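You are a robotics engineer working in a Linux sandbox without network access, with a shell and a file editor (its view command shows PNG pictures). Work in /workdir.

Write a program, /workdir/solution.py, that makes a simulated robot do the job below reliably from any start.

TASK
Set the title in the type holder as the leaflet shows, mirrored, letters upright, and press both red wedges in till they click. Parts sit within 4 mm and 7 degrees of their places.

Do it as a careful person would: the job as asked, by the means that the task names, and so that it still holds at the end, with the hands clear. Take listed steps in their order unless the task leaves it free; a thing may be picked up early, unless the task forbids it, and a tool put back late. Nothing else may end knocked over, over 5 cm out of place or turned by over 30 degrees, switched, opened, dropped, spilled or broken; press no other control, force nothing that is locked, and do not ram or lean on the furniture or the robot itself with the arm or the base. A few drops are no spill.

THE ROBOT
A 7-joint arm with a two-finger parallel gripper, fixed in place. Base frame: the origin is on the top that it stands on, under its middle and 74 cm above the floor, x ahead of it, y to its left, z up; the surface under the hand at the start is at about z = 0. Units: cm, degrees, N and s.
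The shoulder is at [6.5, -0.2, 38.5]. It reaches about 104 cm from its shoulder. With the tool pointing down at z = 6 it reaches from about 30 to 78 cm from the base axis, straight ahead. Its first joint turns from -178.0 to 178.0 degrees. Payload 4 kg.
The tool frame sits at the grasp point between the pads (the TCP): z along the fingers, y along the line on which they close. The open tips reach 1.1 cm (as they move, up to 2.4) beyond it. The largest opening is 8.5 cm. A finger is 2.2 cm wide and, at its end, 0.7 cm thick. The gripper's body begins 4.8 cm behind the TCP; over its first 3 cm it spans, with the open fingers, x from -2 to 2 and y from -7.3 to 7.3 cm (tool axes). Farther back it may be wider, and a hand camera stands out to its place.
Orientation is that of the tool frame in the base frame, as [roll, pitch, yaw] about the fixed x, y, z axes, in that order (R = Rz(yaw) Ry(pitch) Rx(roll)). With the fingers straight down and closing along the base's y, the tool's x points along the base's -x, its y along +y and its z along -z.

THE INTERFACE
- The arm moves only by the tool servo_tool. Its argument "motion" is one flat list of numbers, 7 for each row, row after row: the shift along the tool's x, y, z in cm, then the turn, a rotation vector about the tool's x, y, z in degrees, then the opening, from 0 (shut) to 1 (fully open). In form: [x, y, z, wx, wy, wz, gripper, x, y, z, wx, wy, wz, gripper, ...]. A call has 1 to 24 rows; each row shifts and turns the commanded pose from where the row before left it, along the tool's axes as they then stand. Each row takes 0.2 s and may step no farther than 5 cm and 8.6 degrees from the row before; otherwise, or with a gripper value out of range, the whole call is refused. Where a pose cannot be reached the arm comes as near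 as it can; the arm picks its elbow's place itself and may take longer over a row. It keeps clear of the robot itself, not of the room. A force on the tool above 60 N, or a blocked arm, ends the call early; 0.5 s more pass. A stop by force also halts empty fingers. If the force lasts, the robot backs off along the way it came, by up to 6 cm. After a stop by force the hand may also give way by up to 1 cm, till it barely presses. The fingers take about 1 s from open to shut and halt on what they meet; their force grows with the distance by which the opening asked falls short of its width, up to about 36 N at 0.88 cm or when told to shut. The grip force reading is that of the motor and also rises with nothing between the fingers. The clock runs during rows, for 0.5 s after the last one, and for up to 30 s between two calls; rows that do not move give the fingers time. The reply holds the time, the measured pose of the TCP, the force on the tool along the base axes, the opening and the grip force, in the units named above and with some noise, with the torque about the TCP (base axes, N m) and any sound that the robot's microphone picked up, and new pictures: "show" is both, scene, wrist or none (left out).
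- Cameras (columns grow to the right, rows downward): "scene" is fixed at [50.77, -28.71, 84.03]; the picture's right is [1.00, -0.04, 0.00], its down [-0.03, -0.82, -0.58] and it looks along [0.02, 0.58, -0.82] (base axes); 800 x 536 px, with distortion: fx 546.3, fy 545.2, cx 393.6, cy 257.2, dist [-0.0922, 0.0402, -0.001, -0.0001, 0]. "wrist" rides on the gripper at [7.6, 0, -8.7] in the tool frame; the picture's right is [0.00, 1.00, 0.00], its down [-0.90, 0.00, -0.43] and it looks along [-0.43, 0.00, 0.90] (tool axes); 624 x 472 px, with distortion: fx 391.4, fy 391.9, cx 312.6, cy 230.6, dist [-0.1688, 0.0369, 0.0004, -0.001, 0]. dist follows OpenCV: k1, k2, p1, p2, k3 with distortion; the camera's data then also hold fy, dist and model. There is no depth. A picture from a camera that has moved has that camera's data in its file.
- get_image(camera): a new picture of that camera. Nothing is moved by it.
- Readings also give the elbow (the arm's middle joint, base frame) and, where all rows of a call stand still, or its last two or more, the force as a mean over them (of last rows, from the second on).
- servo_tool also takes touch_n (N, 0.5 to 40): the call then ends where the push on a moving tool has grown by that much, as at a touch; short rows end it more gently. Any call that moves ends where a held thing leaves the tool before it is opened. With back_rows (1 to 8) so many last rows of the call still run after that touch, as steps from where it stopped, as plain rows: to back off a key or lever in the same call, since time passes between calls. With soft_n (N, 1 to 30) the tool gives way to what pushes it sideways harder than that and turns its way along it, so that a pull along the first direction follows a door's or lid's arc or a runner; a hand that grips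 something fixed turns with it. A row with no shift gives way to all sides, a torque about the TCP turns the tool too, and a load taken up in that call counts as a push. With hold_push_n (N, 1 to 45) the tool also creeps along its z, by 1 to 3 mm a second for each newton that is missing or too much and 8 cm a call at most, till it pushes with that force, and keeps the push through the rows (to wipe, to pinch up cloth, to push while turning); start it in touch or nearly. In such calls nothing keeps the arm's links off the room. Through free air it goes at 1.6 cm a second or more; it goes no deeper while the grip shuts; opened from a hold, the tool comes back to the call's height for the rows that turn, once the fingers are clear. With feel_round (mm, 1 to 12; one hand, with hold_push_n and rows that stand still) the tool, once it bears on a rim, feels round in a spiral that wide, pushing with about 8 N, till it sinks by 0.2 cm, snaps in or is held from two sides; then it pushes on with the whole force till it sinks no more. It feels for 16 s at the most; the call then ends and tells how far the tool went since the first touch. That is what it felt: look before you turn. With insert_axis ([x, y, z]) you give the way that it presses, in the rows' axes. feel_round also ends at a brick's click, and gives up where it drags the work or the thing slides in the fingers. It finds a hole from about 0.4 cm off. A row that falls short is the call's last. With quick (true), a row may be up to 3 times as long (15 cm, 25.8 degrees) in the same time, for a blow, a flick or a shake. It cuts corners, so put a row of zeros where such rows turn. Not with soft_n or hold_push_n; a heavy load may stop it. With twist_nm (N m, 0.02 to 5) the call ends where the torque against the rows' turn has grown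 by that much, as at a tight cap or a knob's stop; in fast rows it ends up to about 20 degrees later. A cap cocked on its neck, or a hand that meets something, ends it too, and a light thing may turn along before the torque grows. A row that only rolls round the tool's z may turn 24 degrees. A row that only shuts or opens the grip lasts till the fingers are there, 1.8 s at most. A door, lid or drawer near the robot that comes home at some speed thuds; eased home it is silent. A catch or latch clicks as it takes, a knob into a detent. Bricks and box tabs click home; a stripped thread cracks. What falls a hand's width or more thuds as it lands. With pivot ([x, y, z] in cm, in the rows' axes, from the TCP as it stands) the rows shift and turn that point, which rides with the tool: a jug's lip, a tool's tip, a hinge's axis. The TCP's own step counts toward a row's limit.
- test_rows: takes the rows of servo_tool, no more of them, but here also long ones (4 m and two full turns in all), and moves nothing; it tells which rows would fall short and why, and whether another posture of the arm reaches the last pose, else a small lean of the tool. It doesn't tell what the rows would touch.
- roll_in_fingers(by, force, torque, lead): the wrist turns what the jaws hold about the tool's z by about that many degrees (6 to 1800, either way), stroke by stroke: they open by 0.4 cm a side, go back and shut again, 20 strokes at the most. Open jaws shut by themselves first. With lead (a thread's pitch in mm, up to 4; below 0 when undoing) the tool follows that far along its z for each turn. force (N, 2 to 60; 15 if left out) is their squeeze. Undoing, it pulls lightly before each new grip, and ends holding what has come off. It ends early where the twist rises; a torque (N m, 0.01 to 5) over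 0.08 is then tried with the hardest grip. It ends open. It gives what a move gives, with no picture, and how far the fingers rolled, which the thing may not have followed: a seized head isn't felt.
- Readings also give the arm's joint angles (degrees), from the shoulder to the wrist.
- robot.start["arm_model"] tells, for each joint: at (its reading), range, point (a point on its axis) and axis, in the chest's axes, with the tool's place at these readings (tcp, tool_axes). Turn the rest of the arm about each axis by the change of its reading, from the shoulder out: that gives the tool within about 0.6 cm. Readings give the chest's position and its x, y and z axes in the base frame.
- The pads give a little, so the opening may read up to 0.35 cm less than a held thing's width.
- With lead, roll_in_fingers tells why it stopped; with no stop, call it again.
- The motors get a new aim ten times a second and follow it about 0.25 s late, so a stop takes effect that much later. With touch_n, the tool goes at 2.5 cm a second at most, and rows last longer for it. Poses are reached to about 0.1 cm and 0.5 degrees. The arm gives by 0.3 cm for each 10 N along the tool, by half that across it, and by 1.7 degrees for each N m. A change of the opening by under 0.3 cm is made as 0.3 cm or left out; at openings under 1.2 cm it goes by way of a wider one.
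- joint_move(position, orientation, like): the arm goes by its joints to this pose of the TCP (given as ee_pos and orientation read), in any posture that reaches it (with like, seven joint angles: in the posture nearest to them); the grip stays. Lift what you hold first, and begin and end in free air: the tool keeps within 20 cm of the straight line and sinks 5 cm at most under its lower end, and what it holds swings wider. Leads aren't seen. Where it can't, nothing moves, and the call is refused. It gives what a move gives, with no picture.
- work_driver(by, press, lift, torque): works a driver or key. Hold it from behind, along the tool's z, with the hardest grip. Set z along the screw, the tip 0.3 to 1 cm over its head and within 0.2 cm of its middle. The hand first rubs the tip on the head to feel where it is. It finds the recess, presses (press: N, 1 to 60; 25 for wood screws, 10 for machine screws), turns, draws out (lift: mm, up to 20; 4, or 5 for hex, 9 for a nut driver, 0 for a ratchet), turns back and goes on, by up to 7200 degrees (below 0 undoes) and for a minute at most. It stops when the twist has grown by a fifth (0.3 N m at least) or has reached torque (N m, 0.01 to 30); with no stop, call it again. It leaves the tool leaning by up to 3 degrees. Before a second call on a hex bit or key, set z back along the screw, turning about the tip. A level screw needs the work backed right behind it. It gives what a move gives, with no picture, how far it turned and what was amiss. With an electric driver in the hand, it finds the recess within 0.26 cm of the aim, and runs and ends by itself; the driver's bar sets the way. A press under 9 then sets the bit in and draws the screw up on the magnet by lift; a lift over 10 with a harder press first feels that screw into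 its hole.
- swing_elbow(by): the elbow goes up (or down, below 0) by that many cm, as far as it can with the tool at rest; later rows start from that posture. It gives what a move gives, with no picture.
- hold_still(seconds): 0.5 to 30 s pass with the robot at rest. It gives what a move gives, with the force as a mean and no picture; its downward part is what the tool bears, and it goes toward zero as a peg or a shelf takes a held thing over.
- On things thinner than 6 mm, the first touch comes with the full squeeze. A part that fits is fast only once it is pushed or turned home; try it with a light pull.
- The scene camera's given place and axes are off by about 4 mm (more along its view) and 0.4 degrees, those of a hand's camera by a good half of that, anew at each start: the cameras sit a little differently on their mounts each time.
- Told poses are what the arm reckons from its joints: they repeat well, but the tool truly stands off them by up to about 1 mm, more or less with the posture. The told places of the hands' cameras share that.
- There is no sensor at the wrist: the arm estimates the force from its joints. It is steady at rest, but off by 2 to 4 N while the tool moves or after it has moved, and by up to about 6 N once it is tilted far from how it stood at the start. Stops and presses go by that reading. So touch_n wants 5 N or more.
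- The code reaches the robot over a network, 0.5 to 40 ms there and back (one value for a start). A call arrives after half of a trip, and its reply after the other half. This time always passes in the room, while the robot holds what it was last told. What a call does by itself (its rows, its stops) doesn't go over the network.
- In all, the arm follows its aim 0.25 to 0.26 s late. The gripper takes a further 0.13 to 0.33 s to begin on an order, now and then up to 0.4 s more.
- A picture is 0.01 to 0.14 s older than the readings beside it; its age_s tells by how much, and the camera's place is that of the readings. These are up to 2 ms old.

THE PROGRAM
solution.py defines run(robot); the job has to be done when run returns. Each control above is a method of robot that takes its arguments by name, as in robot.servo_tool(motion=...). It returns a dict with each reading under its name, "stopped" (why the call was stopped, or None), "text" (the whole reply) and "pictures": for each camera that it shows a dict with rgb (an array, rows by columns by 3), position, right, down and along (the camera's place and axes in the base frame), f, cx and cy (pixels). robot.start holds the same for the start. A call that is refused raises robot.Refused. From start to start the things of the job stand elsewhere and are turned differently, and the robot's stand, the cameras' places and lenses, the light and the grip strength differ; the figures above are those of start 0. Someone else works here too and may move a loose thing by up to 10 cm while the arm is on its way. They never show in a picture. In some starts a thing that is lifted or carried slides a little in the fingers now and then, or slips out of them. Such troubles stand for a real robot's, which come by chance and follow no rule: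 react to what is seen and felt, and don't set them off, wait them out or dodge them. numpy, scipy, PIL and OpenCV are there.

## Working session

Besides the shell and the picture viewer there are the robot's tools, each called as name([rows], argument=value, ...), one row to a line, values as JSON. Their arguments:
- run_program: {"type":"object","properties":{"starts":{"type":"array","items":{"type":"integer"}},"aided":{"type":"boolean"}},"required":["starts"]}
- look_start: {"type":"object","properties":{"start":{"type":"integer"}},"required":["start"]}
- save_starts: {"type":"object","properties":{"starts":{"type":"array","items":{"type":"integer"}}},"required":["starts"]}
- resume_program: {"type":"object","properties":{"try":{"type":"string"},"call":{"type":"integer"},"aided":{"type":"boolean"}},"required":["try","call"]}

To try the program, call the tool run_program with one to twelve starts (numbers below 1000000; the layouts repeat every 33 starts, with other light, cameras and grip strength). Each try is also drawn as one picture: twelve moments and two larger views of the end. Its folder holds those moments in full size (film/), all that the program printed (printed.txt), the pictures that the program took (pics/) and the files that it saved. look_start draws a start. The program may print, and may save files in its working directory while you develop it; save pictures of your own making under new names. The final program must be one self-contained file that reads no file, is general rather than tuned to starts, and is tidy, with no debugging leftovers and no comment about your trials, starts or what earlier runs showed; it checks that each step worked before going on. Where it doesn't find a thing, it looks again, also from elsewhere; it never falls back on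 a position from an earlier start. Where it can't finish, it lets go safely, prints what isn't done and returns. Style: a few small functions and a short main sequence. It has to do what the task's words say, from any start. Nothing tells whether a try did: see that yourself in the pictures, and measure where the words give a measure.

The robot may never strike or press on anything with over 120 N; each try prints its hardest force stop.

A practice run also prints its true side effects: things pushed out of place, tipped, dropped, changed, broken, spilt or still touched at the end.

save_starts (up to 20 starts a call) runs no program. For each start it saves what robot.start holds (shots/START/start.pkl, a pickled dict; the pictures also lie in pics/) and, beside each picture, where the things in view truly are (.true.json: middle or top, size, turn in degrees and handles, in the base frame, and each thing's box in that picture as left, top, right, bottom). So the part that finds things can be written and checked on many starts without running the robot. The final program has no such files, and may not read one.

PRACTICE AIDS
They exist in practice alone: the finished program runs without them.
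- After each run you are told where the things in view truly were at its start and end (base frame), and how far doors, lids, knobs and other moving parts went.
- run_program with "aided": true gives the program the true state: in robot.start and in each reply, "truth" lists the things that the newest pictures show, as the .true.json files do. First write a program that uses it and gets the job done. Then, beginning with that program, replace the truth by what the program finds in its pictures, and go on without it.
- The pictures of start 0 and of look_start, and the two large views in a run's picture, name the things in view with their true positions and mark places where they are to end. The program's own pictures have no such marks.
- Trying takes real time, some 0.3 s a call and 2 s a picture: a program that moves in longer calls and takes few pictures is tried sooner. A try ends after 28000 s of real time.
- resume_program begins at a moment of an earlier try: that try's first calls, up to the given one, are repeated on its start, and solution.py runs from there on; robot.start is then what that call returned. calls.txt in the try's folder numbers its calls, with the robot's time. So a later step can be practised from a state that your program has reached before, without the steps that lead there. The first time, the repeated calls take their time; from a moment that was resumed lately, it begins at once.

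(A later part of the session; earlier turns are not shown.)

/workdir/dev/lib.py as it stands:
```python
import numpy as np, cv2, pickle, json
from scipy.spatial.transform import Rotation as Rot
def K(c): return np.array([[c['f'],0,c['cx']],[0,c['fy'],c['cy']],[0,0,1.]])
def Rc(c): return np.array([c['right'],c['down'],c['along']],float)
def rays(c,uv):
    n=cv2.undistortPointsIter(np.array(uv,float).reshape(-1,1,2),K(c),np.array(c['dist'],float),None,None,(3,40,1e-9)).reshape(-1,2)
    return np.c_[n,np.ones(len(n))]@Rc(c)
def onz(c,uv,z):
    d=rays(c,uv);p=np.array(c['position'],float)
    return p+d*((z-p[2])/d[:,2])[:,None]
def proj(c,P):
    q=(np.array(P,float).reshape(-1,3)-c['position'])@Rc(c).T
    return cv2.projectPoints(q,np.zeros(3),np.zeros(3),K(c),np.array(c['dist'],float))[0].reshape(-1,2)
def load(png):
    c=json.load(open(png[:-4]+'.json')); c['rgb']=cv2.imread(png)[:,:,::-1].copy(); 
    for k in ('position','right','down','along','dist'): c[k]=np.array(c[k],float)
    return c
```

run_program(starts=[0], aided=true)

```text
start 0: the program ran to its end; ended at 40 s after 21 calls; force stops 0; side effects: none; picture: runs/004_start0/film.png
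truly, at the start (base frame, cm): type holder middle [51.2, 21.7, 1.2], turned 29.0 degrees; letter m type middle [35.6, 12.9, 1.9], turned 55.0 degrees; letter i type middle [40.6, 9.2, 1.9], turned 58.0 degrees; letter n type middle [42.4, 1.3, 1.9], turned 55.0 degrees; letter u type middle [37.5, 5.1, 1.9], turned 56.0 degrees; letter t type middle [29.4, 4.6, 1.9], turned 58.0 degrees; letter e type middle [39.3, -2.8, 1.9], turned 49.0 degrees; letter s type middle [32.5, 8.8, 1.9], turned 49.0 degrees; spacer block middle [58.3, 43.2, 1.8], turned 56.0 degrees; figure two type middle [61.4, 47.3, 1.9], turned 58.0 degrees; figure zero type middle [65.1, 31.6, 1.9], turned 56.0 degrees; figure two type middle [63.3, 39.5, 1.9], turned 55.0 degrees; figure six type middle [55.2, 39.0, 1.9], turned 47.0 degrees; spacer block middle [66.4, 43.6, 1.8], turned 47.0 degrees; locking wedge middle [68.2, 35.7, 2.2], turned 53.0 degrees; locking wedge middle [79.0, 46.3, 0.7], turned -16.0 degrees
truly, at the end (base frame, cm): type holder middle [51.2, 21.7, 1.2], turned 29.0 degrees; figure two type middle [61.4, 47.3, 1.9], turned 58.0 degrees; letter type tray middle [37.5, 5.1, 0.7], turned 53.0 degrees; figure type tray middle [63.3, 39.5, 0.7], turned 53.0 degrees
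0, 91.4, -111.1, 109.2, 98.8, 86.3, 149.5] None t 16.2
go [25.77 21.07 18.67] err [ 2.72 22.1   3.61] [ -0.1    0.26 -67.76] F [3.0, -0.6, 1.7] w 8.51 0.1 J [12.9, 87.5, -109.1, 121.0, 101.3, 89.3, 124.2] None t 17.7
go [28.28 19.31 13.51] err [-0.48 20.83  3.57] [ -0.1    0.26 -67.66] F [1.1, -0.2, 1.8] w 8.57 0.3 J [9.7, 93.1, -104.0, 128.4, 107.8, 88.4, 121.2] None t 19.1
go [35.76 29.94 13.51] err [4.77 7.3  3.59] [ -0.07   0.17 -67.71] F [-1.3, -1.3, 0.4] w 8.51 0.1 J [-5.0, 96.1, -105.9, 115.6, 103.3, 83.0, 148.6] None t 20.6
go [43.25 40.58 13.51] err [ 9.9  -6.21  3.57] [ -0.07   0.17 -67.71] F [-0.7, -0.5, -0.6] w 8.51 0.1 J [-10.9, 97.2, -108.0, 96.7, 98.3, 80.7, 173.8] None t 22.2
go [50. 20. 30.] err [-13.25   0.29   3.62] [  0.49  -0.38 -67.9 ] F [1.2, 1.2, -1.4] w 8.51 0.1 J [-11.9, 66.2, -114.0, 104.9, 60.4, 104.8, 155.2] None t 24.1
go [49.72 24.37 10.31] err [-9.   -2.17  3.53] [  0.09  -0.2  -67.72] F [-0.1, 0.7, -0.2] w 8.51 0.1 J [3.2, 80.9, -81.0, 85.5, 65.7, 102.2, 143.5] None t 26.1
go [53.87 23.18 10.31] err [-12.72  -5.21   3.63] [-2.00e-02 -2.10e-01 -6.76e+01] F [0.4, 1.0, -0.6] w 8.51 0.0 J [-26.9, 77.0, -78.9, 101.5, 54.3, 69.5, 76.7] None t 29.4
clock: 29.4
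ee_pos: [41.15, 17.97, 13.94]
orientation: [-180.0, -24.8, 141.4]
wrist_force: [0.4, 1.0, -0.6]
mean force: [0.23, 0.94, -0.54]
wrist_torque: [0.0, 0.04, 0.25]
grip_width: 8.51
grip_force: 0.0
joint angles: [-26.9, 77.0, -78.9, 101.5, 54.3, 69.5, 76.7]
elbow: [41.98, -19.38, 48.6]
joints allow a turn about the tool's z of: [360.0, -110.0]
chest position: [0.0, 0.0, 38.46]
chest axes: [[1.0, 0.0, 0.0], [0.0, 1.0, 0.0], [0.0, 0.0, 1.0]]
go [51.08 21.63  9.95] err [-12.38  -1.73   3.58] [ 2.10e-01 -2.00e-02 -6.78e+01] F [0.6, 0.1, -0.8] w 8.51 0.1 J [-10.9, 61.7, -70.5, 117.1, 71.0, 61.3, 44.9] None t 31.2
go [41.02  5.   16.21] err [-21.47  18.04   3.58] [-6.00e-02 -9.00e-02 -6.76e+01] F [1.2, -0.7, -0.6] w 8.51 0.0 J [-21.0, 55.0, -86.0, 145.0, 74.6, 35.1, -7.7] None t 33.6
go [66.02 40.   16.21] err [ -4.68 -27.     3.63] [ 1.400e-01  3.000e-02 -6.784e+01] F [-0.6, -0.2, 0.2] w 8.51 0.1 J [-26.7, 80.1, -87.6, 67.2, 56.1, 83.8, 72.7] None t 36.6
go [68.45 35.84  9.65] err [-10.01 -26.66   3.71] [  0.22   0.09 -67.6 ] F [0.7, 1.4, 0.3] w 8.51 0.0 J [-24.3, 76.3, -78.9, 86.2, 75.3, 80.0, 83.2] None t 38.6
go [76.65 44.94  8.05] err [ -6.7  -39.92   3.69] [ 1.000e-01 -1.000e-02 -6.777e+01] F [-0.4, 1.5, -0.2] w 8.51 0.1 J [-18.2, 76.5, -70.4, 78.4, 92.9, 76.0, 81.5] None t 40.1
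```

```bash
cd /workdir; head -20 runs/004_start0/printed.txt; cat runs/004_start0/calls.txt | head; ls runs/004_start0 runs/004_start0/pics
```

```text
go [45. 25. 36.] err [ 0.   -0.09  0.07] [ 0.2  0.1 -0. ] F [0.2, 2.2, -0.7] w 8.51 0.0 J [41.8, 23.2, 14.0, 86.1, -6.0, 71.4, 153.2] None t 1.8
go [50. 20. 34.] err [-0.08  0.07 -0.01] [-0.22 -0.03  0.  ] F [0.5, 1.6, 0.6] w 8.51 0.0 J [-12.6, 63.6, -99.9, 82.5, 64.7, 102.4, 175.1] None t 5.4
[[ 0.72326833 -0.57357644 -0.38456859]
 [-0.50643793 -0.81915204  0.26927783]
 [-0.46947156  0.         -0.88294759]]
go [48. 22. 30.] err [ 1.64 -1.78  3.61] [  0.   -0.  -67.7] F [1.3, 0.7, 1.3] w 8.51 0.0 J [-8.1, 75.6, -116.8, 83.5, 77.1, 117.5, 175.2] None t 6.4
go [41.96 25.61 29.02] err [8.77 1.63 3.61] [  0.07   0.13 -67.65] F [-0.6, -1.3, -0.9] w 8.51 0.1 J [-17.3, 83.6, -121.4, 97.4, 81.8, 92.1, 173.2] None t 8.1
go [22.42 23.43 25.55] err [18.91 20.94  3.59] [-3.000e-02  9.000e-02 -6.775e+01] F [-0.4, -0.5, -0.6] w 8.51 0.1 J [5.1, 81.6, -111.8, 99.2, 91.4, 85.3, 151.0] None t 10.8
go [29.91 34.06 25.55] err [24.11  7.42  3.59] [-3.000e-02  9.000e-02 -6.775e+01] F [-0.9, 0.6, -0.3] w 8.51 0.1 J [0.4, 84.2, -113.0, 81.5, 90.2, 85.7, 174.1] None t 12.6
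go [37.4  44.7  25.55] err [17.35 -3.37  3.63] [  0.07   0.13 -67.65] F [-0.3, 0.0, -1.0] w 8.51 0.1 J [1.1, 85.8, -115.6, 80.3, 92.3, 88.0, 175.4] None t 13.3
go [40.74 42.34 18.67] err [13.08 -4.97  3.65] [-3.000e-02  9.000e-02 -6.765e+01] F [0.2, 0.9, 0.7] w 8.51 0.0 J [-5.4, 93.1, -112.9, 90.8, 96.1, 85.0, 173.7] None t 14.6
go [33.25 31.71 18.67] err [7.86 8.53 3.57] [-3.000e-02  9.000e-02 -6.775e+01] F [0.5, -0.2, -0.4] w 8.51 0.0 J [0.0, 91.4, -111.1, 109.2, 98.8, 86.3, 149.5] None t 16.2
go [25.77 21.07 18.67] err [ 2.72 22.1   3.61] [ -0.1    0.26 -67.76] F [3.0, -0.6, 1.7] w 8.51 0.1 J [12.9, 87.5, -109.1, 121.0, 101.3, 89.3, 124.2] None t 17.7
go [28.28 19.31 13.51] err [-0.48 20.83  3.57] [ -0.1    0.26 -67.66] F [1.1, -0.2, 1.8] w 8.57 0.3 J [9.7, 93.1, -104.0, 128.4, 107.8, 88.4, 121.2] None t 19.1
go [35.76 29.94 13.51] err [4.77 7.3  3.59] [ -0.07   0.17 -67.71] F [-1.3, -1.3, 0.4] w 8.51 0.1 J [-5.0, 96.1, -105.9, 115.6, 103.3, 83.0, 148.6] None t 20.6
go [43.25 40.58 13.51] err [ 9.9  -6.21  3.57] [ -0.07   0.17 -67.71] F [-0.7, -0.5, -0.6] w 8.51 0.1 J [-10.9, 97.2, -108.0, 96.7, 98.3, 80.7, 173.8] None t 22.2
go [50. 20. 30.] err [-13.25   0.29   3.62] [  0.49  -0.38 -67.9 ] F [1.2, 1.2, -1.4] w 8.51 0.1 J [-11.9, 66.2, -114.0, 104.9, 60.4, 104.8, 155.2] None t 24.1
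go [49.72 24.37 10.31] err [-9.   -2.17  3.53] [  0.09  -0.2  -67.72] F [-0.1, 0.7, -0.2] w 8.51 0.1 J [3.2, 80.9, -81.0, 85.5, 65.7, 102.2, 143.5] None t 26.1
go [53.87 23.18 10.31] err [-12.72  -5.21   3.63] [-2.00e-02 -2.10e-01 -6.76e+01] F [0.4, 1.0, -0.6] w 8.51 0.0 J [-26.9, 77.0, -78.9, 101.5, 54.3, 69.5, 76.7] None t 29.4
clock: 29.4
1 1.8 s servo_tool
2 5.4 s servo_tool
3 6.4 s servo_tool
4 8.1 s servo_tool
5 10.8 s servo_tool
6 12.6 s servo_tool
7 13.3 s servo_tool
8 14.6 s servo_tool
9 16.2 s servo_tool
10 17.7 s servo_tool
runs/004_start0:
calls.txt
film
film.png
pics
printed.txt
solution.py

runs/004_start0/pics:
000_scene.json
000_scene.png
000_wrist.json
000_wrist.png
005_scene.json
005_scene.png
005_wrist.json
005_wrist.png
006_wrist.json
006_wrist.png
007_wrist.json
007_wrist.png
008_wrist.json
008_wrist.png
010_wrist.json
010_wrist.png
011_wrist.json
011_wrist.png
012_wrist.json
012_wrist.png
013_wrist.json
013_wrist.png
015_wrist.json
015_wrist.png
016_wrist.json
016_wrist.png
019_wrist.json
019_wrist.png
020_wrist.json
020_wrist.png
022_wrist.json
022_wrist.png
023_wrist.json
023_wrist.png
024_wrist.json
024_wrist.png
026_wrist.json
026_wrist.png
027_wrist.json
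027_wrist.png
```

View /workdir/runs/004_start0/film.png

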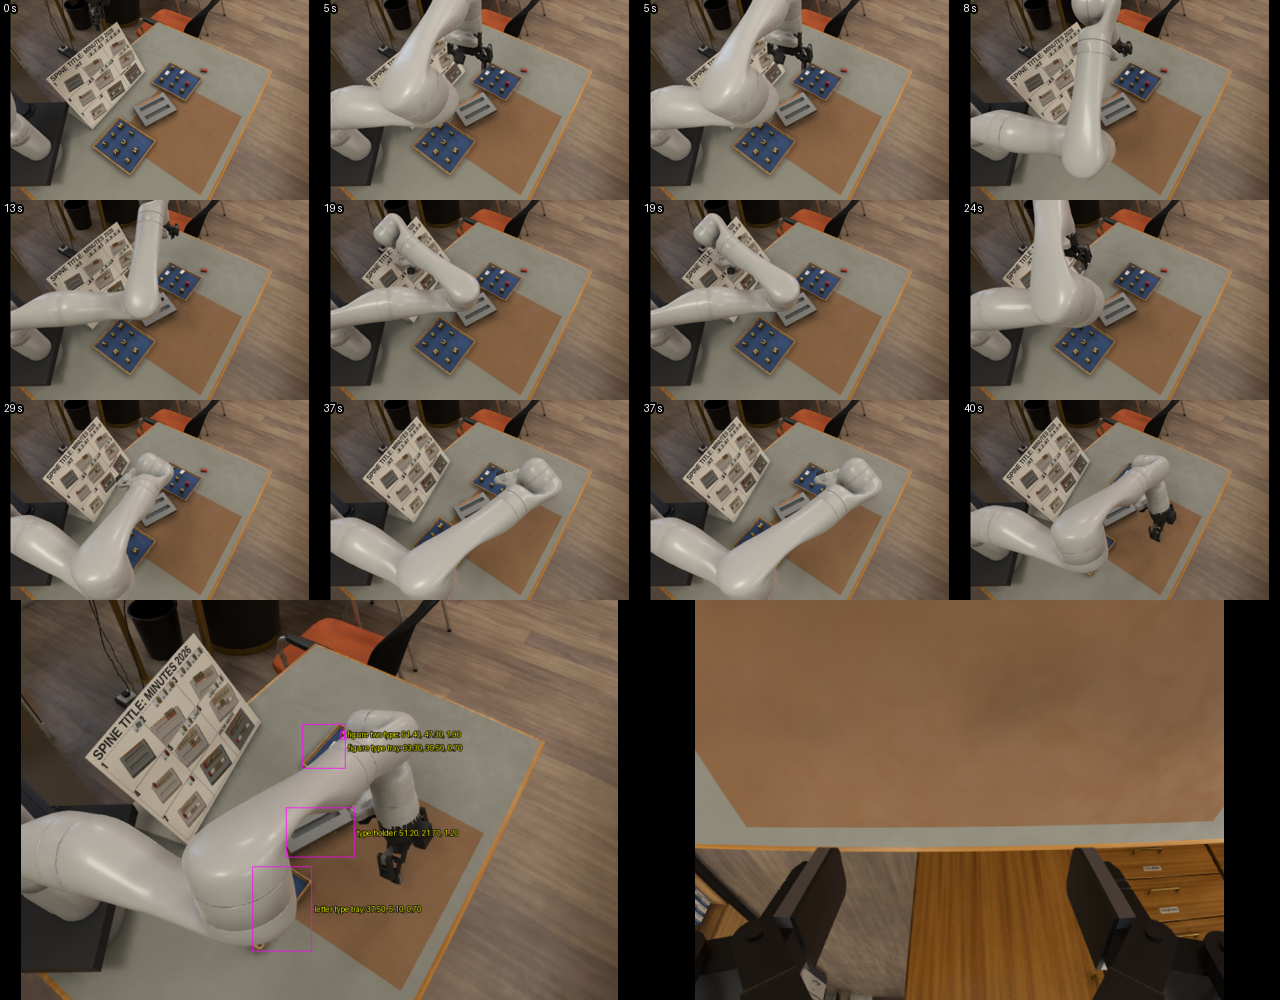

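```bash
cd /workdir; cat > dev/base.py <<'E'
import numpy as np, cv2, pickle, json, time
from scipy.spatial.transform import Rotation as Rot
np.set_printoptions(suppress=True,linewidth=200)
def pose(r): return np.array(r['ee_pos'],float), Rot.from_euler('xyz',r['orientation'],degrees=True).as_matrix()
def rot(ax,a): return Rot.from_euler(ax,a,degrees=True).as_matrix()
def wrap(a): return (a+180)%360-180
def down(yaw,pitch=0):
    """tool pointing down; tool -x (camera's view side) heads along yaw; pitch>0 tips the fingers back under the camera"""
    return rot('z',yaw)@np.diag([-1.,1,-1])@rot('y',pitch)
def split(R):
    z=R[:,2];ax=np.cross([0,0,-1.],z);s=np.linalg.norm(ax)
    sw=ax/s*np.arctan2(s,-z[2]) if s>1e-9 else np.zeros(3)
    Q=Rot.from_rotvec(-sw).as_matrix()@R
    return sw,np.degrees(np.arctan2(-Q[1,0],-Q[0,0]))
def az(p): return np.degrees(np.arctan2(p[1],p[0]))
class Arm:
    def __init__(s,robot):
        s.robot=robot; s.r=robot.start; s.p,s.R=pose(s.r); s.g=1.0
    def rows(s,p,R,g,step=4.5,ang=7.5):
        s0,y0=split(s.R);s1,y1=split(R);dy=wrap(y1-y0)
        j=s.r['joint angles'][6]+dy-wrap(az(p)-az(s.p))
        if abs(j)>180 and abs(dy)>25: dy-=360*np.sign(j)
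        n=max(1,int(np.ceil(max(np.linalg.norm(p-s.p)/step,(abs(dy)+np.degrees(np.linalg.norm(s1-s0)))/ang))))
        out=[];Rk=s.R
        for k in range(1,n+1):
            Rn=Rot.from_rotvec(s0+(s1-s0)*k/n).as_matrix()@down(y0+dy*k/n)
            out.append([*(Rk.T@(p-s.p)/n),*Rot.from_matrix(Rk.T@Rn).as_rotvec(degrees=True),g]);Rk=Rn
        return out
    def go(s,p,R=None,g=None,step=4.5,ang=7.5,show='none',still=0,**kw):
        p=np.array(p,float);R=s.R if R is None else R; s.g=s.g if g is None else g
        rows=s.rows(p,R,s.g,step,ang)+[[0]*6+[s.g]]*still
        while rows:
            part,rows=rows[:24],rows[24:]
            s.r=s.robot.servo_tool(motion=[float(x) for row in part for x in row],show=show if not rows else 'none',**kw)
            if s.r['stopped']: break
        q,Q=pose(s.r);e=Rot.from_matrix(Q@R.T).as_rotvec(degrees=True)
        print('go',np.round(p,2),'err',np.round(q-p,2),np.round(e,2),'F',s.r['wrist_force'],'w',s.r['grip_width'],s.r['grip_force'],'J',s.r['joint angles'],s.r['stopped'],'t',s.r['clock'])
        bad=s.r['stopped'] or np.linalg.norm(q-p)>1 or np.linalg.norm(e)>3
        if bad: print(s.r['text'])
        s.p,s.R=(q,Q) if bad else (p,R)
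        return s.r
CAM=np.array([7.6,0,-8.7])
def view(target,dist,R):
    al=R@np.array([-0.43,0,0.903])
    return np.array(target)-al*dist-R@CAM
E
cat dev/base.py > solution.py; cat >> solution.py <<'E'
def run(robot):
    a=Arm(robot)
    A=np.array([22.6,13.5,0]);u=np.array([0.576,0.818,0]);v=np.array([-12.5,8.8,25.7])/29.9
    a.go([45,25,36],down(0))
    print(robot.test_rows(motion=[0,0,0,0,0,-90,1]))
    print(robot.test_rows(motion=[-60,0,20,0,0,0,1]))
    a.go([48,22,32],down(145))
    R=down(145,-28)
    a.go(view(A+21*u+15*v,34,R),R,g=1,show='wrist',still=2)
    for vv in (22,13.5,6):
        for uu in ((8,21,34) if vv!=13.5 else (34,21,8)):
            a.go(view(A+uu*u+vv*v,18,R),R,show='wrist',still=2)
    a.go([50,20,25],down(145))
    for yaw in (119,209):
        R=down(yaw,25)
        a.go(view([51.2,21.7,2.4],19,R),R,show='wrist',still=2)
    R=down(209)
    a.go(view([51.2,21.7,2.4],18,R),R,show='wrist',still=2)
    R=down(235,25)
    a.go(view([37.5,5,3.3],22,R),R,show='wrist',still=2)
    a.go(view([63,40,3.3],22,R),R,show='wrist',still=2)
    R=down(235)
    a.go(view([68.2,35.7,3],16,R),R,show='wrist',still=2)
    R=down(325)
    a.go(view([68.2,35.7,3],16,R),R,show='wrist',still=2)
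    R=down(0,-20)
    a.go(view([79,46.3,1],18,R),R,show='wrist',still=2)
E
```

```text
(no output)
```

run_program(starts=[0], aided=true)

```text
start 0: the program ran to its end; ended at 48 s after 24 calls; force stops 0; side effects: none; picture: runs/005_start0/film.png
truly, at the start (base frame, cm): type holder middle [51.2, 21.7, 1.2], turned 29.0 degrees; letter m type middle [35.6, 12.9, 1.9], turned 55.0 degrees; letter i type middle [40.6, 9.2, 1.9], turned 58.0 degrees; letter n type middle [42.4, 1.3, 1.9], turned 55.0 degrees; letter u type middle [37.5, 5.1, 1.9], turned 56.0 degrees; letter t type middle [29.4, 4.6, 1.9], turned 58.0 degrees; letter e type middle [39.3, -2.8, 1.9], turned 49.0 degrees; letter s type middle [32.5, 8.8, 1.9], turned 49.0 degrees; spacer block middle [58.3, 43.2, 1.8], turned 56.0 degrees; figure two type middle [61.4, 47.3, 1.9], turned 58.0 degrees; figure zero type middle [65.1, 31.6, 1.9], turned 56.0 degrees; figure two type middle [63.3, 39.5, 1.9], turned 55.0 degrees; figure six type middle [55.2, 39.0, 1.9], turned 47.0 degrees; spacer block middle [66.4, 43.6, 1.8], turned 47.0 degrees; locking wedge middle [68.2, 35.7, 2.2], turned 53.0 degrees; locking wedge middle [79.0, 46.3, 0.7], turned -16.0 degrees
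truly, at the end (base frame, cm): type holder middle [51.2, 21.7, 1.2], turned 29.0 degrees; letter m type middle [35.6, 12.9, 1.9], turned 55.0 degrees; letter i type middle [40.6, 9.2, 1.9], turned 58.0 degrees; letter n type middle [42.4, 1.3, 1.9], turned 55.0 degrees; letter u type middle [37.5, 5.1, 1.9], turned 56.0 degrees; letter t type middle [29.4, 4.6, 1.9], turned 58.0 degrees; letter e type middle [39.3, -2.8, 1.9], turned 49.0 degrees; letter s type middle [32.5, 8.8, 1.9], turned 49.0 degrees; spacer block middle [58.3, 43.2, 1.8], turned 56.0 degrees; figure two type middle [61.4, 47.3, 1.9], turned 58.0 degrees; figure zero type middle [65.1, 31.6, 1.9], turned 56.0 degrees; figure two type middle [63.3, 39.5, 1.9], turned 55.0 degrees; figure six type middle [55.2, 39.0, 1.9], turned 47.0 degrees; spacer block middle [66.4, 43.6, 1.8], turned 47.0 degrees; locking wedge middle [68.2, 35.7, 2.2], turned 53.0 degrees; locking wedge middle [79.0, 46.3, 0.7], turned -16.0 degrees
0.2 ] F [-0.2, -0.6, 0.7] w 8.51 0.1 J [60.8, 39.9, 52.4, 128.6, -56.2, 66.2, -1.6] None t 20.0
go [27.71 19.7  11.76] err [-0.06 -0.05 -0.08] [-0.06 -0.08  0.1 ] F [-0.3, -0.7, 0.7] w 8.51 0.1 J [51.1, 51.3, 47.1, 125.9, -63.4, 64.5, 9.8] None t 21.4
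go [35.19 30.34 11.76] err [-0.12  0.   -0.05] [-0.13 -0.03  0.15] F [-0.8, -1.2, 0.5] w 8.51 0.0 J [56.3, 56.1, 45.0, 104.1, -63.5, 72.3, -11.8] None t 22.9
go [42.68 40.97 11.76] err [-0.09 -0.04 -0.09] [-0.13 -0.03  0.15] F [-1.0, -0.1, -0.7] w 8.51 0.0 J [55.3, 64.4, 43.4, 76.7, -64.1, 80.7, -31.5] None t 24.4
go [50. 20. 25.] err [-0.07 -0.01  0.03] [0.14 0.02 0.1 ] F [-0.4, 0.8, -0.2] w 8.51 0.0 J [61.1, 45.2, 64.2, 94.2, -43.4, 68.9, -21.6] None t 26.2
go [49.72 24.37 10.31] err [-0.03 -0.   -0.09] [-0.   0.   0.1] F [0.6, 1.8, 0.1] w 8.51 0.0 J [79.7, 74.0, 70.4, 93.4, -50.5, 56.8, -63.4] None t 28.5
go [48.53 20.22 10.31] err [-0.06 -0.02 -0.07] [-0.03 -0.13 -0.04] F [0.6, 0.6, 0.5] w 8.51 0.1 J [9.5, 45.3, -19.7, 126.9, -33.6, -19.0, 42.9] None t 32.9
go [51.32 21.77  9.95] err [-0.03  0.02 -0.06] [-0.21 -0.23  0.2 ] F [0.1, 0.5, 0.2] w 8.51 0.1 J [39.5, 50.2, 22.4, 95.6, -26.9, 39.5, 25.8] None t 35.0
go [35.76  2.52 14.21] err [ 0.02  0.02 -0.02] [ 0.25 -0.17  0.3 ] F [1.3, -0.5, 0.8] w 8.51 0.0 J [-49.7, 41.4, -40.2, 144.5, -10.0, -5.9, 84.3] None t 37.5
go [61.26 37.52 14.21] err [-0.03  0.06 -0.06] [0.  0.  0.3] F [0.5, -0.7, 0.1] w 8.51 0.1 J [31.5, 51.3, 4.1, 84.5, -34.0, 25.1, 54.3] None t 40.5
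go [67.79 35.11  8.75] err [-0.02  0.01 -0.05] [ 0.16 -0.11  0.2 ] F [0.6, 0.9, -0.6] w 8.51 0.1 J [33.1, 76.0, 15.8, 31.1, -16.1, 73.9, 30.6] None t 42.4
go [68.79 35.29  8.75] err [-0.07  0.02 -0.05] [ 0.02 -0.14  0.3 ] F [-0.6, 1.0, 0.1] w 8.51 0.1 J [29.8, 78.8, 3.2, 24.1, -3.2, 77.1, 116.8] None t 45.8
go [76.28 46.3   8.05] err [-3.09 -4.2   0.23] [  3.85   7.22 -12.41] F [0.0, -0.7, -0.1] w 8.51 0.0 J [34.9, 88.9, 7.7, 2.2, -0.5, 78.2, 131.6] None t 48.0
clock: 48.0
ee_pos: [73.19, 42.1, 8.28]
orientation: [176.9, 12.4, 166.7]
wrist_force: [0.0, -0.7, -0.1]
wrist_torque: [0.04, 0.05, -0.02]
grip_width: 8.51
grip_force: 0.0
joint angles: [34.9, 88.9, 7.7, 2.2, -0.5, 78.2, 131.6]
elbow: [40.77, 23.59, 39.2]
out of reach, approached as far as the arm can: row 6 (row 6: joint 4 at its end (1 is at the shoulder); short by 1.9 cm and 5.0 degrees)
joints allow a turn about the tool's z of: [310.0, -40.0]
chest position: [0.0, 0.0, 38.46]
chest axes: [[1.0, 0.0, 0.0], [0.0, 1.0, 0.0], [0.0, 0.0, 1.0]]
```

```bash
cd /workdir; head -12 runs/005_start0/printed.txt | cut -c1-600; ls runs/005_start0/pics/*wrist.png; python3 -c "
import cv2,glob,numpy as np
f=sorted(glob.glob('runs/005_start0/pics/*wrist.png'))
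ims=[cv2.imread(x)[::-1,::-1] for x in f[2:11]]
ims=ims[:3]+ims[3:6][::-1]+ims[6:]
cv2.imwrite('dev/m.png',np.vstack([np.hstack(ims[k:k+3]) for k in (0,3,6)]))
"
```

```text
go [45. 25. 36.] err [-0.04 -0.09  0.  ] [ 0.2  0.1 -0. ] F [-0.1, 1.7, -0.4] w 8.51 0.0 J [41.8, 23.2, 14.0, 86.3, -6.0, 71.3, 153.1] None t 1.7
{'stopped': None, 'text': 'would fall short: row 1 (row 1: joint 6, 7 at its end (1 is at the shoulder); short by 0.1 cm and 3.0 degrees; another posture of the arm reaches the last pose)', 'would fall short': 'row 1 (row 1: joint 6, 7 at its end (1 is at the shoulder); short by 0.1 cm and 3.0 degrees; another posture of the arm reaches the last pose)', 'truth': [{'name': 'type holder', 'centre': [51.2, 21.7, 1.2], 'size': [17.0, 12.0, 2.4], 'yaw': 29.0, 'tilt': 0, 'foot_top_z': [0.0, 2.4]}, {'name': 'letter m type', 'centre': [35.6, 12.9, 1.9], 'size': [2.2, 1.8, 2.8], 'yaw': 55.0, 'tilt': 0,
{'stopped': None, 'text': 'would fall short: row 1 (row 1: joint 4 at its end (1 is at the shoulder); short by 34.2 cm and 0.0 degrees; no clear posture reaches the last pose from here)', 'would fall short': 'row 1 (row 1: joint 4 at its end (1 is at the shoulder); short by 34.2 cm and 0.0 degrees; no clear posture reaches the last pose from here)', 'truth': [{'name': 'type holder', 'centre': [51.2, 21.7, 1.2], 'size': [17.0, 12.0, 2.4], 'yaw': 29.0, 'tilt': 0, 'foot_top_z': [0.0, 2.4]}, {'name': 'letter m type', 'centre': [35.6, 12.9, 1.9], 'size': [2.2, 1.8, 2.8], 'yaw': 55.0, 'tilt': 0, 'fo
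go [48. 22. 32.] err [-0.06 -0.03 -0.08] [-0.06 -0.08  0.2 ] F [-0.2, 1.9, 0.0] w 8.51 0.0 J [66.2, 38.6, 66.4, 89.9, -36.1, 75.6, -29.9] None t 8.8
go [41.96 25.61 29.02] err [-0.05 -0.03 -0.06] [-0.04 -0.21  0.15] F [1.3, -0.2, 0.0] w 8.51 0.1 J [49.7, 42.7, 52.2, 88.3, -47.2, 92.3, -23.1] None t 10.5
go [21.02 24.41 25.51] err [-0.08 -0.12 -0.01] [-0.06 -0.08  0.1 ] F [0.3, 0.8, -0.8] w 8.51 0.1 J [74.3, 25.6, 57.9, 128.0, -46.6, 68.1, -20.5] None t 12.5
go [28.5  35.05 25.51] err [-0.07 -0.07 -0.07] [-0.13 -0.03  0.15] F [0.2, -0.2, 0.2] w 8.51 0.1 J [71.9, 38.2, 52.3, 105.8, -53.8, 78.0, -30.9] None t 14.0
go [35.99 45.68 25.51] err [-0.13 -0.   -0.01] [-0.13 -0.03  0.25] F [-0.4, 0.1, 0.7] w 8.51 0.1 J [66.3, 50.4, 48.1, 78.3, -59.0, 87.3, -44.8] None t 15.6
go [39.55 43.18 18.21] err [-0.11 -0.06 -0.03] [-0.13 -0.03  0.15] F [-0.3, -0.2, 0.6] w 8.51 0.1 J [60.7, 57.5, 46.0, 78.9, -61.9, 83.6, -36.7] None t 16.9
go [32.06 32.55 18.21] err [-0.08 -0.09 -0.07] [-0.06 -0.08  0.2 ] F [0.7, 0.9, -0.5] w 8.51 0.0 J [63.3, 47.5, 48.7, 106.4, -59.2, 74.8, -19.3] None t 18.5
go [24.57 21.91 18.21] err [-0.1  -0.04 -0.09] [-0.06 -0.08  0.2 ] F [-0.2, -0.6, 0.7] w 8.51 0.1 J [60.8, 39.9, 52.4, 128.6, -56.2, 66.2, -1.6] None t 20.0
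go [27.71 19.7  11.76] err [-0.06 -0.05 -0.08] [-0.06 -0.08  0.1 ] F [-0.3, -0.7, 0.7] w 8.51 0.1 J [51.1, 51.3, 47.1, 125.9, -63.4, 64.5, 9.8] None t 21.4
runs/005_start0/pics/000_wrist.png
runs/005_start0/pics/007_wrist.png
runs/005_start0/pics/008_wrist.png
runs/005_start0/pics/010_wrist.png
runs/005_start0/pics/011_wrist.png
runs/005_start0/pics/012_wrist.png
runs/005_start0/pics/013_wrist.png
runs/005_start0/pics/015_wrist.png
runs/005_start0/pics/016_wrist.png
runs/005_start0/pics/017_wrist.png
runs/005_start0/pics/018_wrist.png
runs/005_start0/pics/021_wrist.png
runs/005_start0/pics/022_wrist.png
runs/005_start0/pics/024_wrist.png
runs/005_start0/pics/025_wrist.png
runs/005_start0/pics/026_wrist.png
runs/005_start0/pics/028_wrist.png
runs/005_start0/pics/029_wrist.png
runs/005_start0/pics/031_wrist.png
```

View /workdir/dev/m.png

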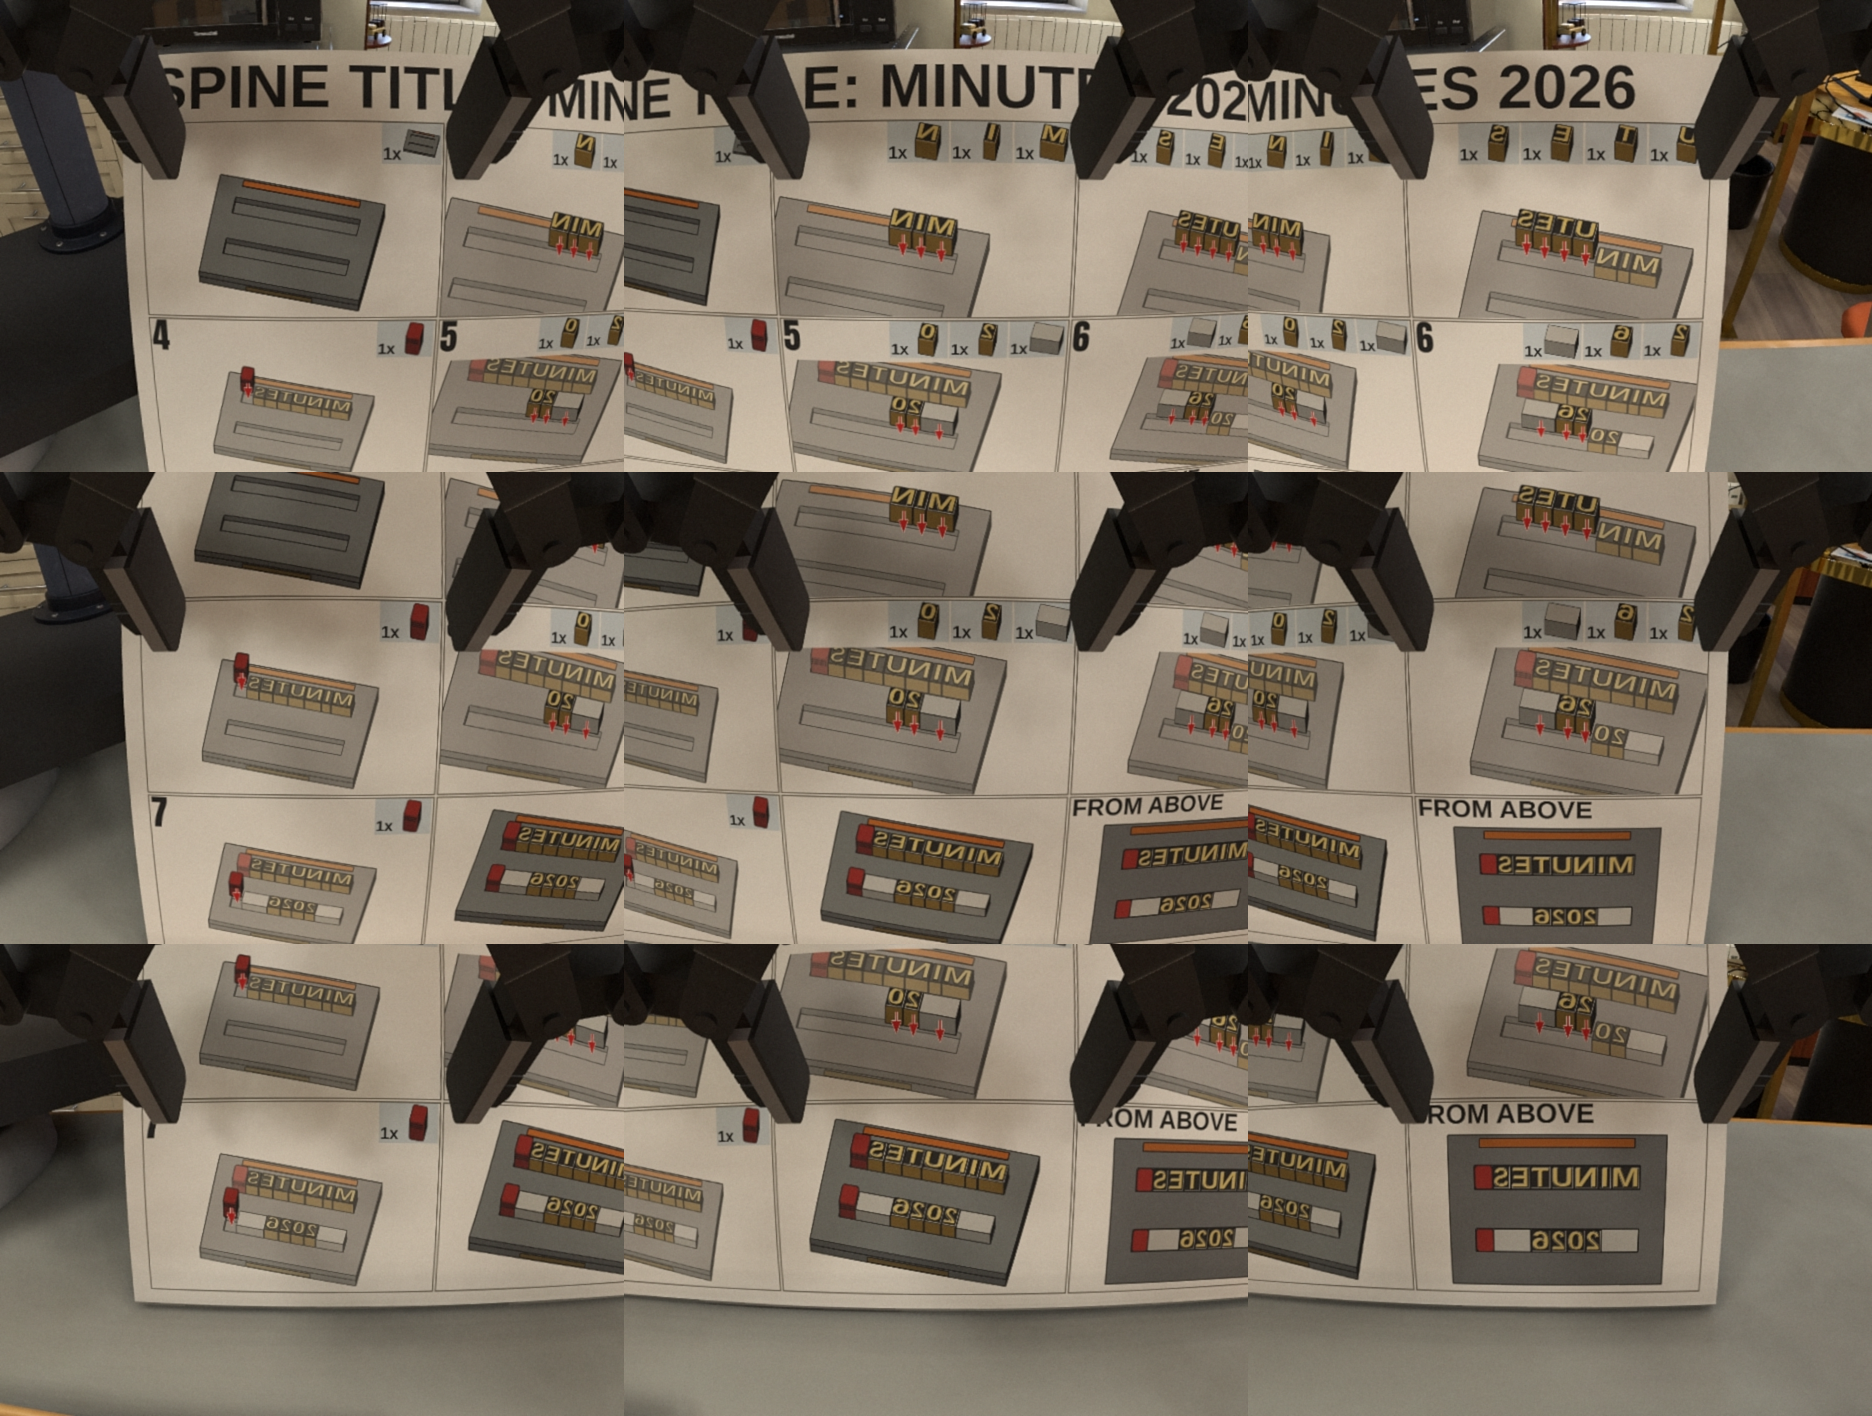

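```bash
cd /workdir; python3 -c "
import cv2,glob,numpy as np
f=sorted(glob.glob('runs/005_start0/pics/*wrist.png'))
ims=[cv2.imread(x) for x in f[11:19]]+[cv2.imread(f[1])[::-1,::-1]]
cv2.imwrite('dev/m.png',np.vstack([np.hstack(ims[k:k+3]) for k in (0,3,6)]))
"
```

```text
(no output)
```

View /workdir/dev/m.png

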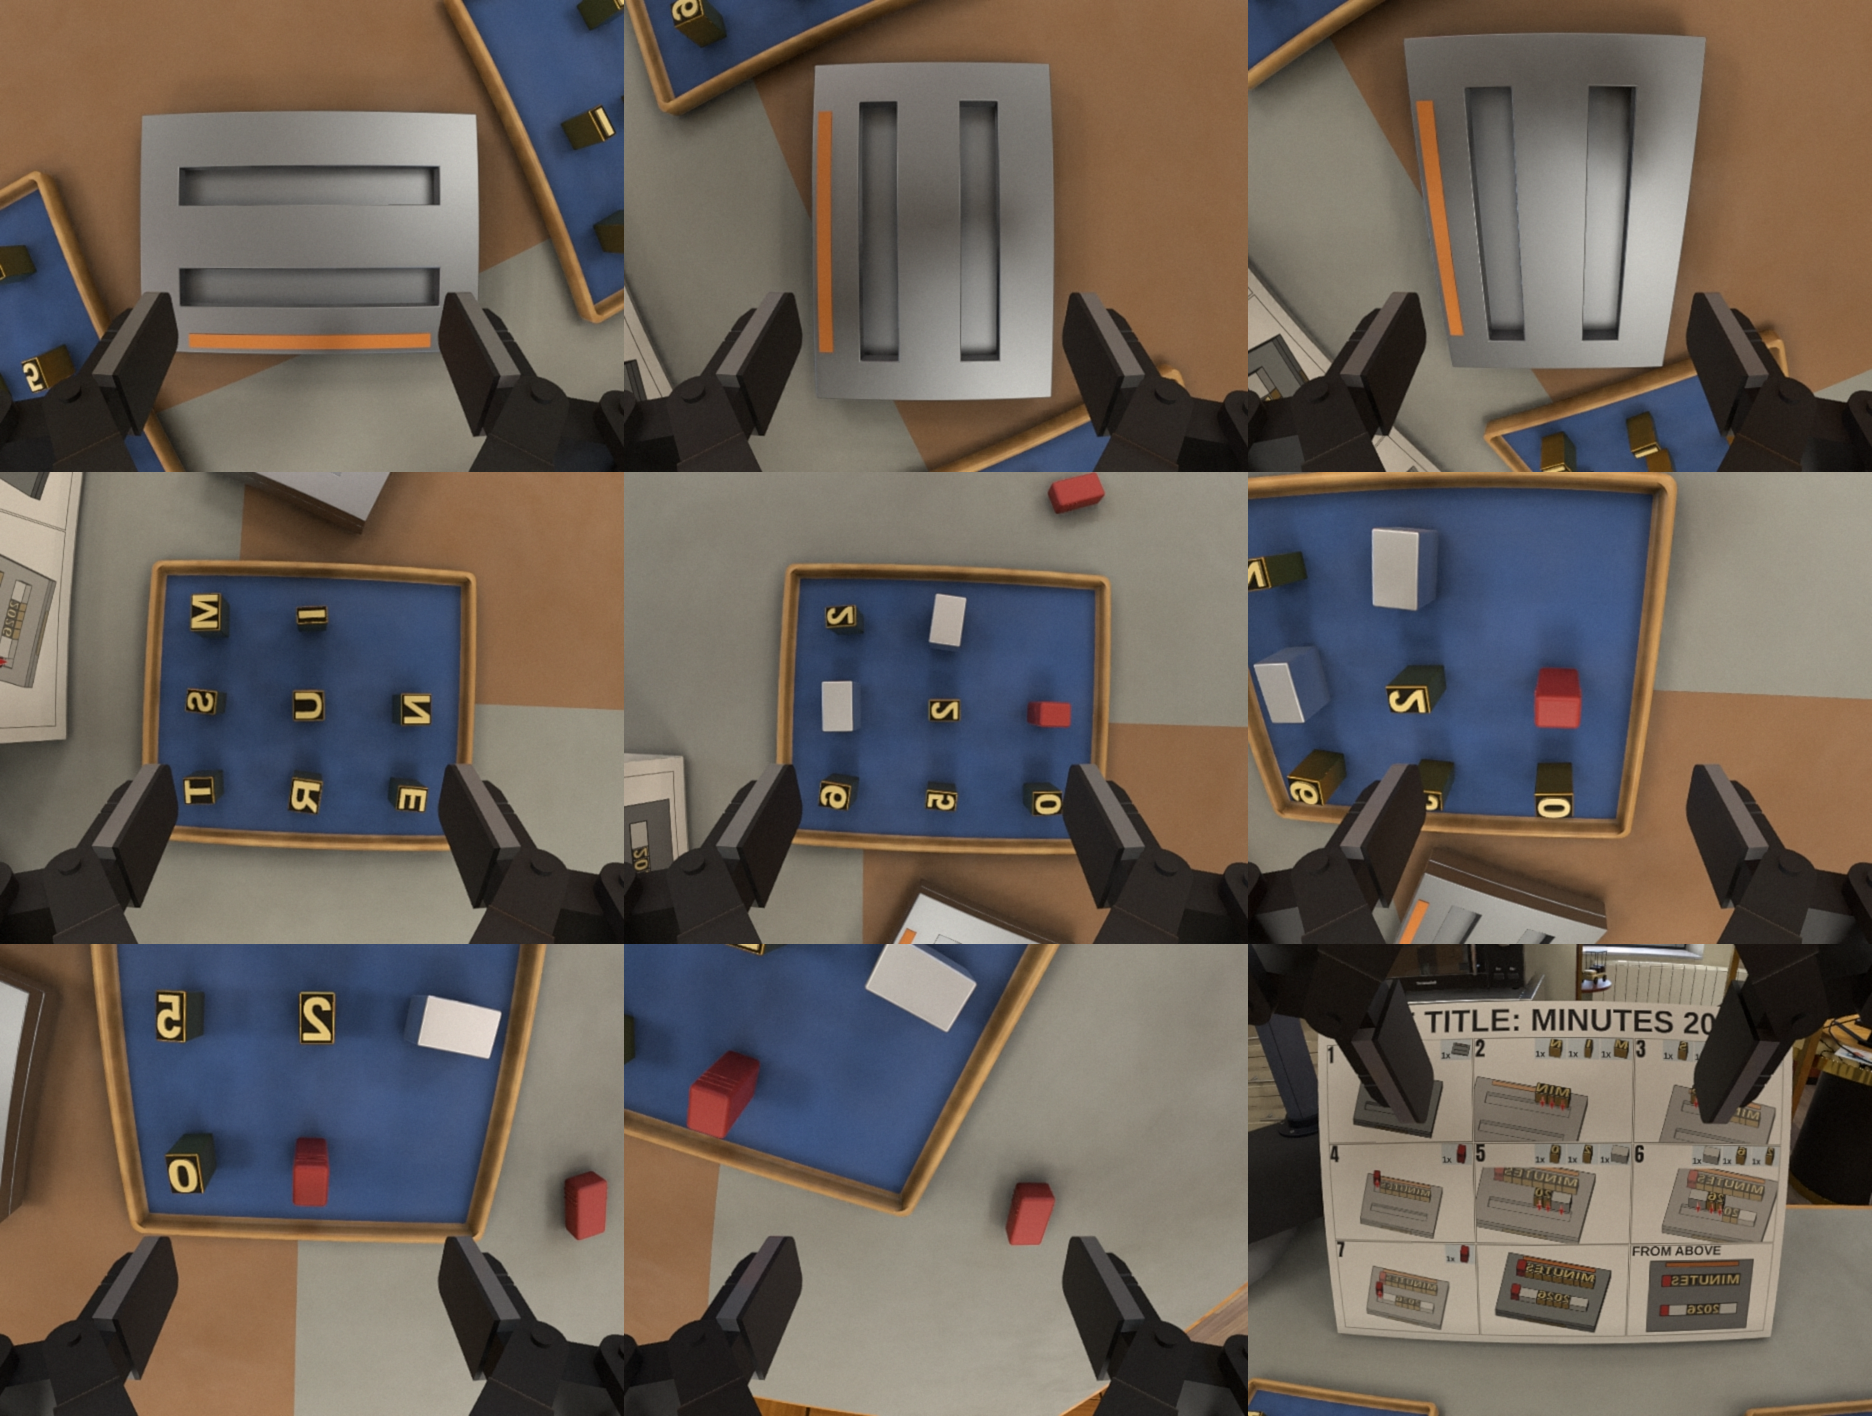

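```bash
cd /workdir; python3 -c "
import cv2,glob,numpy as np
P='runs/005_start0/pics/'
def cr(n,x,y,h=55):
    im=cv2.imread(P+n+'_wrist.png'); im=cv2.copyMakeBorder(im,h,h,h,h,0); c=im[y:y+2*h,x:x+2*h].astype(float)
    c=255*(c/255)**0.7
    return cv2.resize(c.astype(np.uint8),(440,440),interpolation=cv2.INTER_CUBIC)
ims=[cr('028',310,226),cr('029',311,228),cr('029',585,262),cr('031',100,150),cr('031',406,268),cr('026',452,22),cr('026',424,242),cr('028',168,218)]
cv2.imwrite('dev/m.png',np.vstack([np.hstack(ims[:4]),np.hstack(ims[4:])]))
"
cat > dev/rect.py <<'E'
import sys; sys.path.insert(0,'dev')
from lib import *
def ortho(c,ctr,yaw,z,w,h,s):
    x,y=np.meshgrid((np.arange(w*s)+.5)/s-w/2,h/2-(np.arange(h*s)+.5)/s)
    a=np.radians(yaw)
    P=np.stack([ctr[0]+x*np.cos(a)-y*np.sin(a),ctr[1]+x*np.sin(a)+y*np.cos(a),0*x+z],-1)
    uv=proj(c,P).reshape(x.shape+(2,)).astype(np.float32)
    return cv2.remap(c['rgb'],uv[...,0],uv[...,1],cv2.INTER_CUBIC)
if __name__=='__main__':
    ims=[]
    for n in ('021','022','024'):
        c=load(f'runs/005_start0/pics/{n}_wrist.png')
        im=ortho(c,[51.2,21.7],29,2.4,19,14,40).copy()
        for k in range(-9,10): cv2.line(im,(380+k*40,0),(380+k*40,8),(255,255,0))
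        ims.append(im)
        g=im.astype(float).mean(2)
        px=np.abs(np.diff(g[170:200].mean(0)));py=np.abs(np.diff(g[:,250:500].mean(1)));px2=np.abs(np.diff(g[370:400].mean(0)))
        from scipy.signal import find_peaks
        print(n,'x',np.round((find_peaks(px,height=3)[0]+1)/40-9.5,2),'x2',np.round((find_peaks(px2,height=3)[0]+1)/40-9.5,2),'y',np.round(7-(find_peaks(py,height=2)[0]+1)/40,2))
    cv2.imwrite('dev/m2.png',np.hstack(ims[:2])[:,:,::-1])
E
python3 dev/rect.py
```

```text
021 x [-8.22 -6.22 -5.72 -5.68 -5.62 -5.5   6.55  8.55] x2 [-8.2  -6.2  -5.92 -5.72 -5.68 -5.62 -5.58 -5.52 -5.48 -5.42 -5.38  6.57
  6.65  8.57] y [ 6.78  6.    5.88  5.75  5.08  3.75  3.68  3.48  2.12  2.08  2.03  1.97
  1.88  1.78 -1.25 -2.55 -2.6  -2.65 -2.7  -2.75 -2.93 -2.97 -3.03 -3.18
 -5.85]
022 x [-8.48 -6.48 -6.15 -6.02 -5.98 -5.92 -5.88 -5.82  6.3   8.3 ] x2 [-8.45 -6.48 -6.15 -6.02 -5.98 -5.92 -5.85 -5.75  6.35  6.45  8.35] y [ 6.78  6.1   5.85  5.18  3.9   3.8   3.62  1.92 -1.05 -1.12 -1.22 -2.5
 -2.55 -2.6  -2.65 -2.7  -2.9  -2.95 -3.05 -5.72]
024 x [-6.42 -5.68 -5.6  -5.48 -5.4  -5.35 -5.28  6.35  8.3   8.35] x2 [-8.43 -6.55 -6.42 -5.6  -5.52 -5.48 -5.4  -5.32 -5.28 -5.2  -5.15  6.4
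  8.32  8.4 ] y [ 6.12  6.05  5.88  5.2   5.1   3.9   3.8   3.6   2.12  1.97  1.88 -1.1
 -1.18 -2.65 -2.88 -3.07 -5.72]
```

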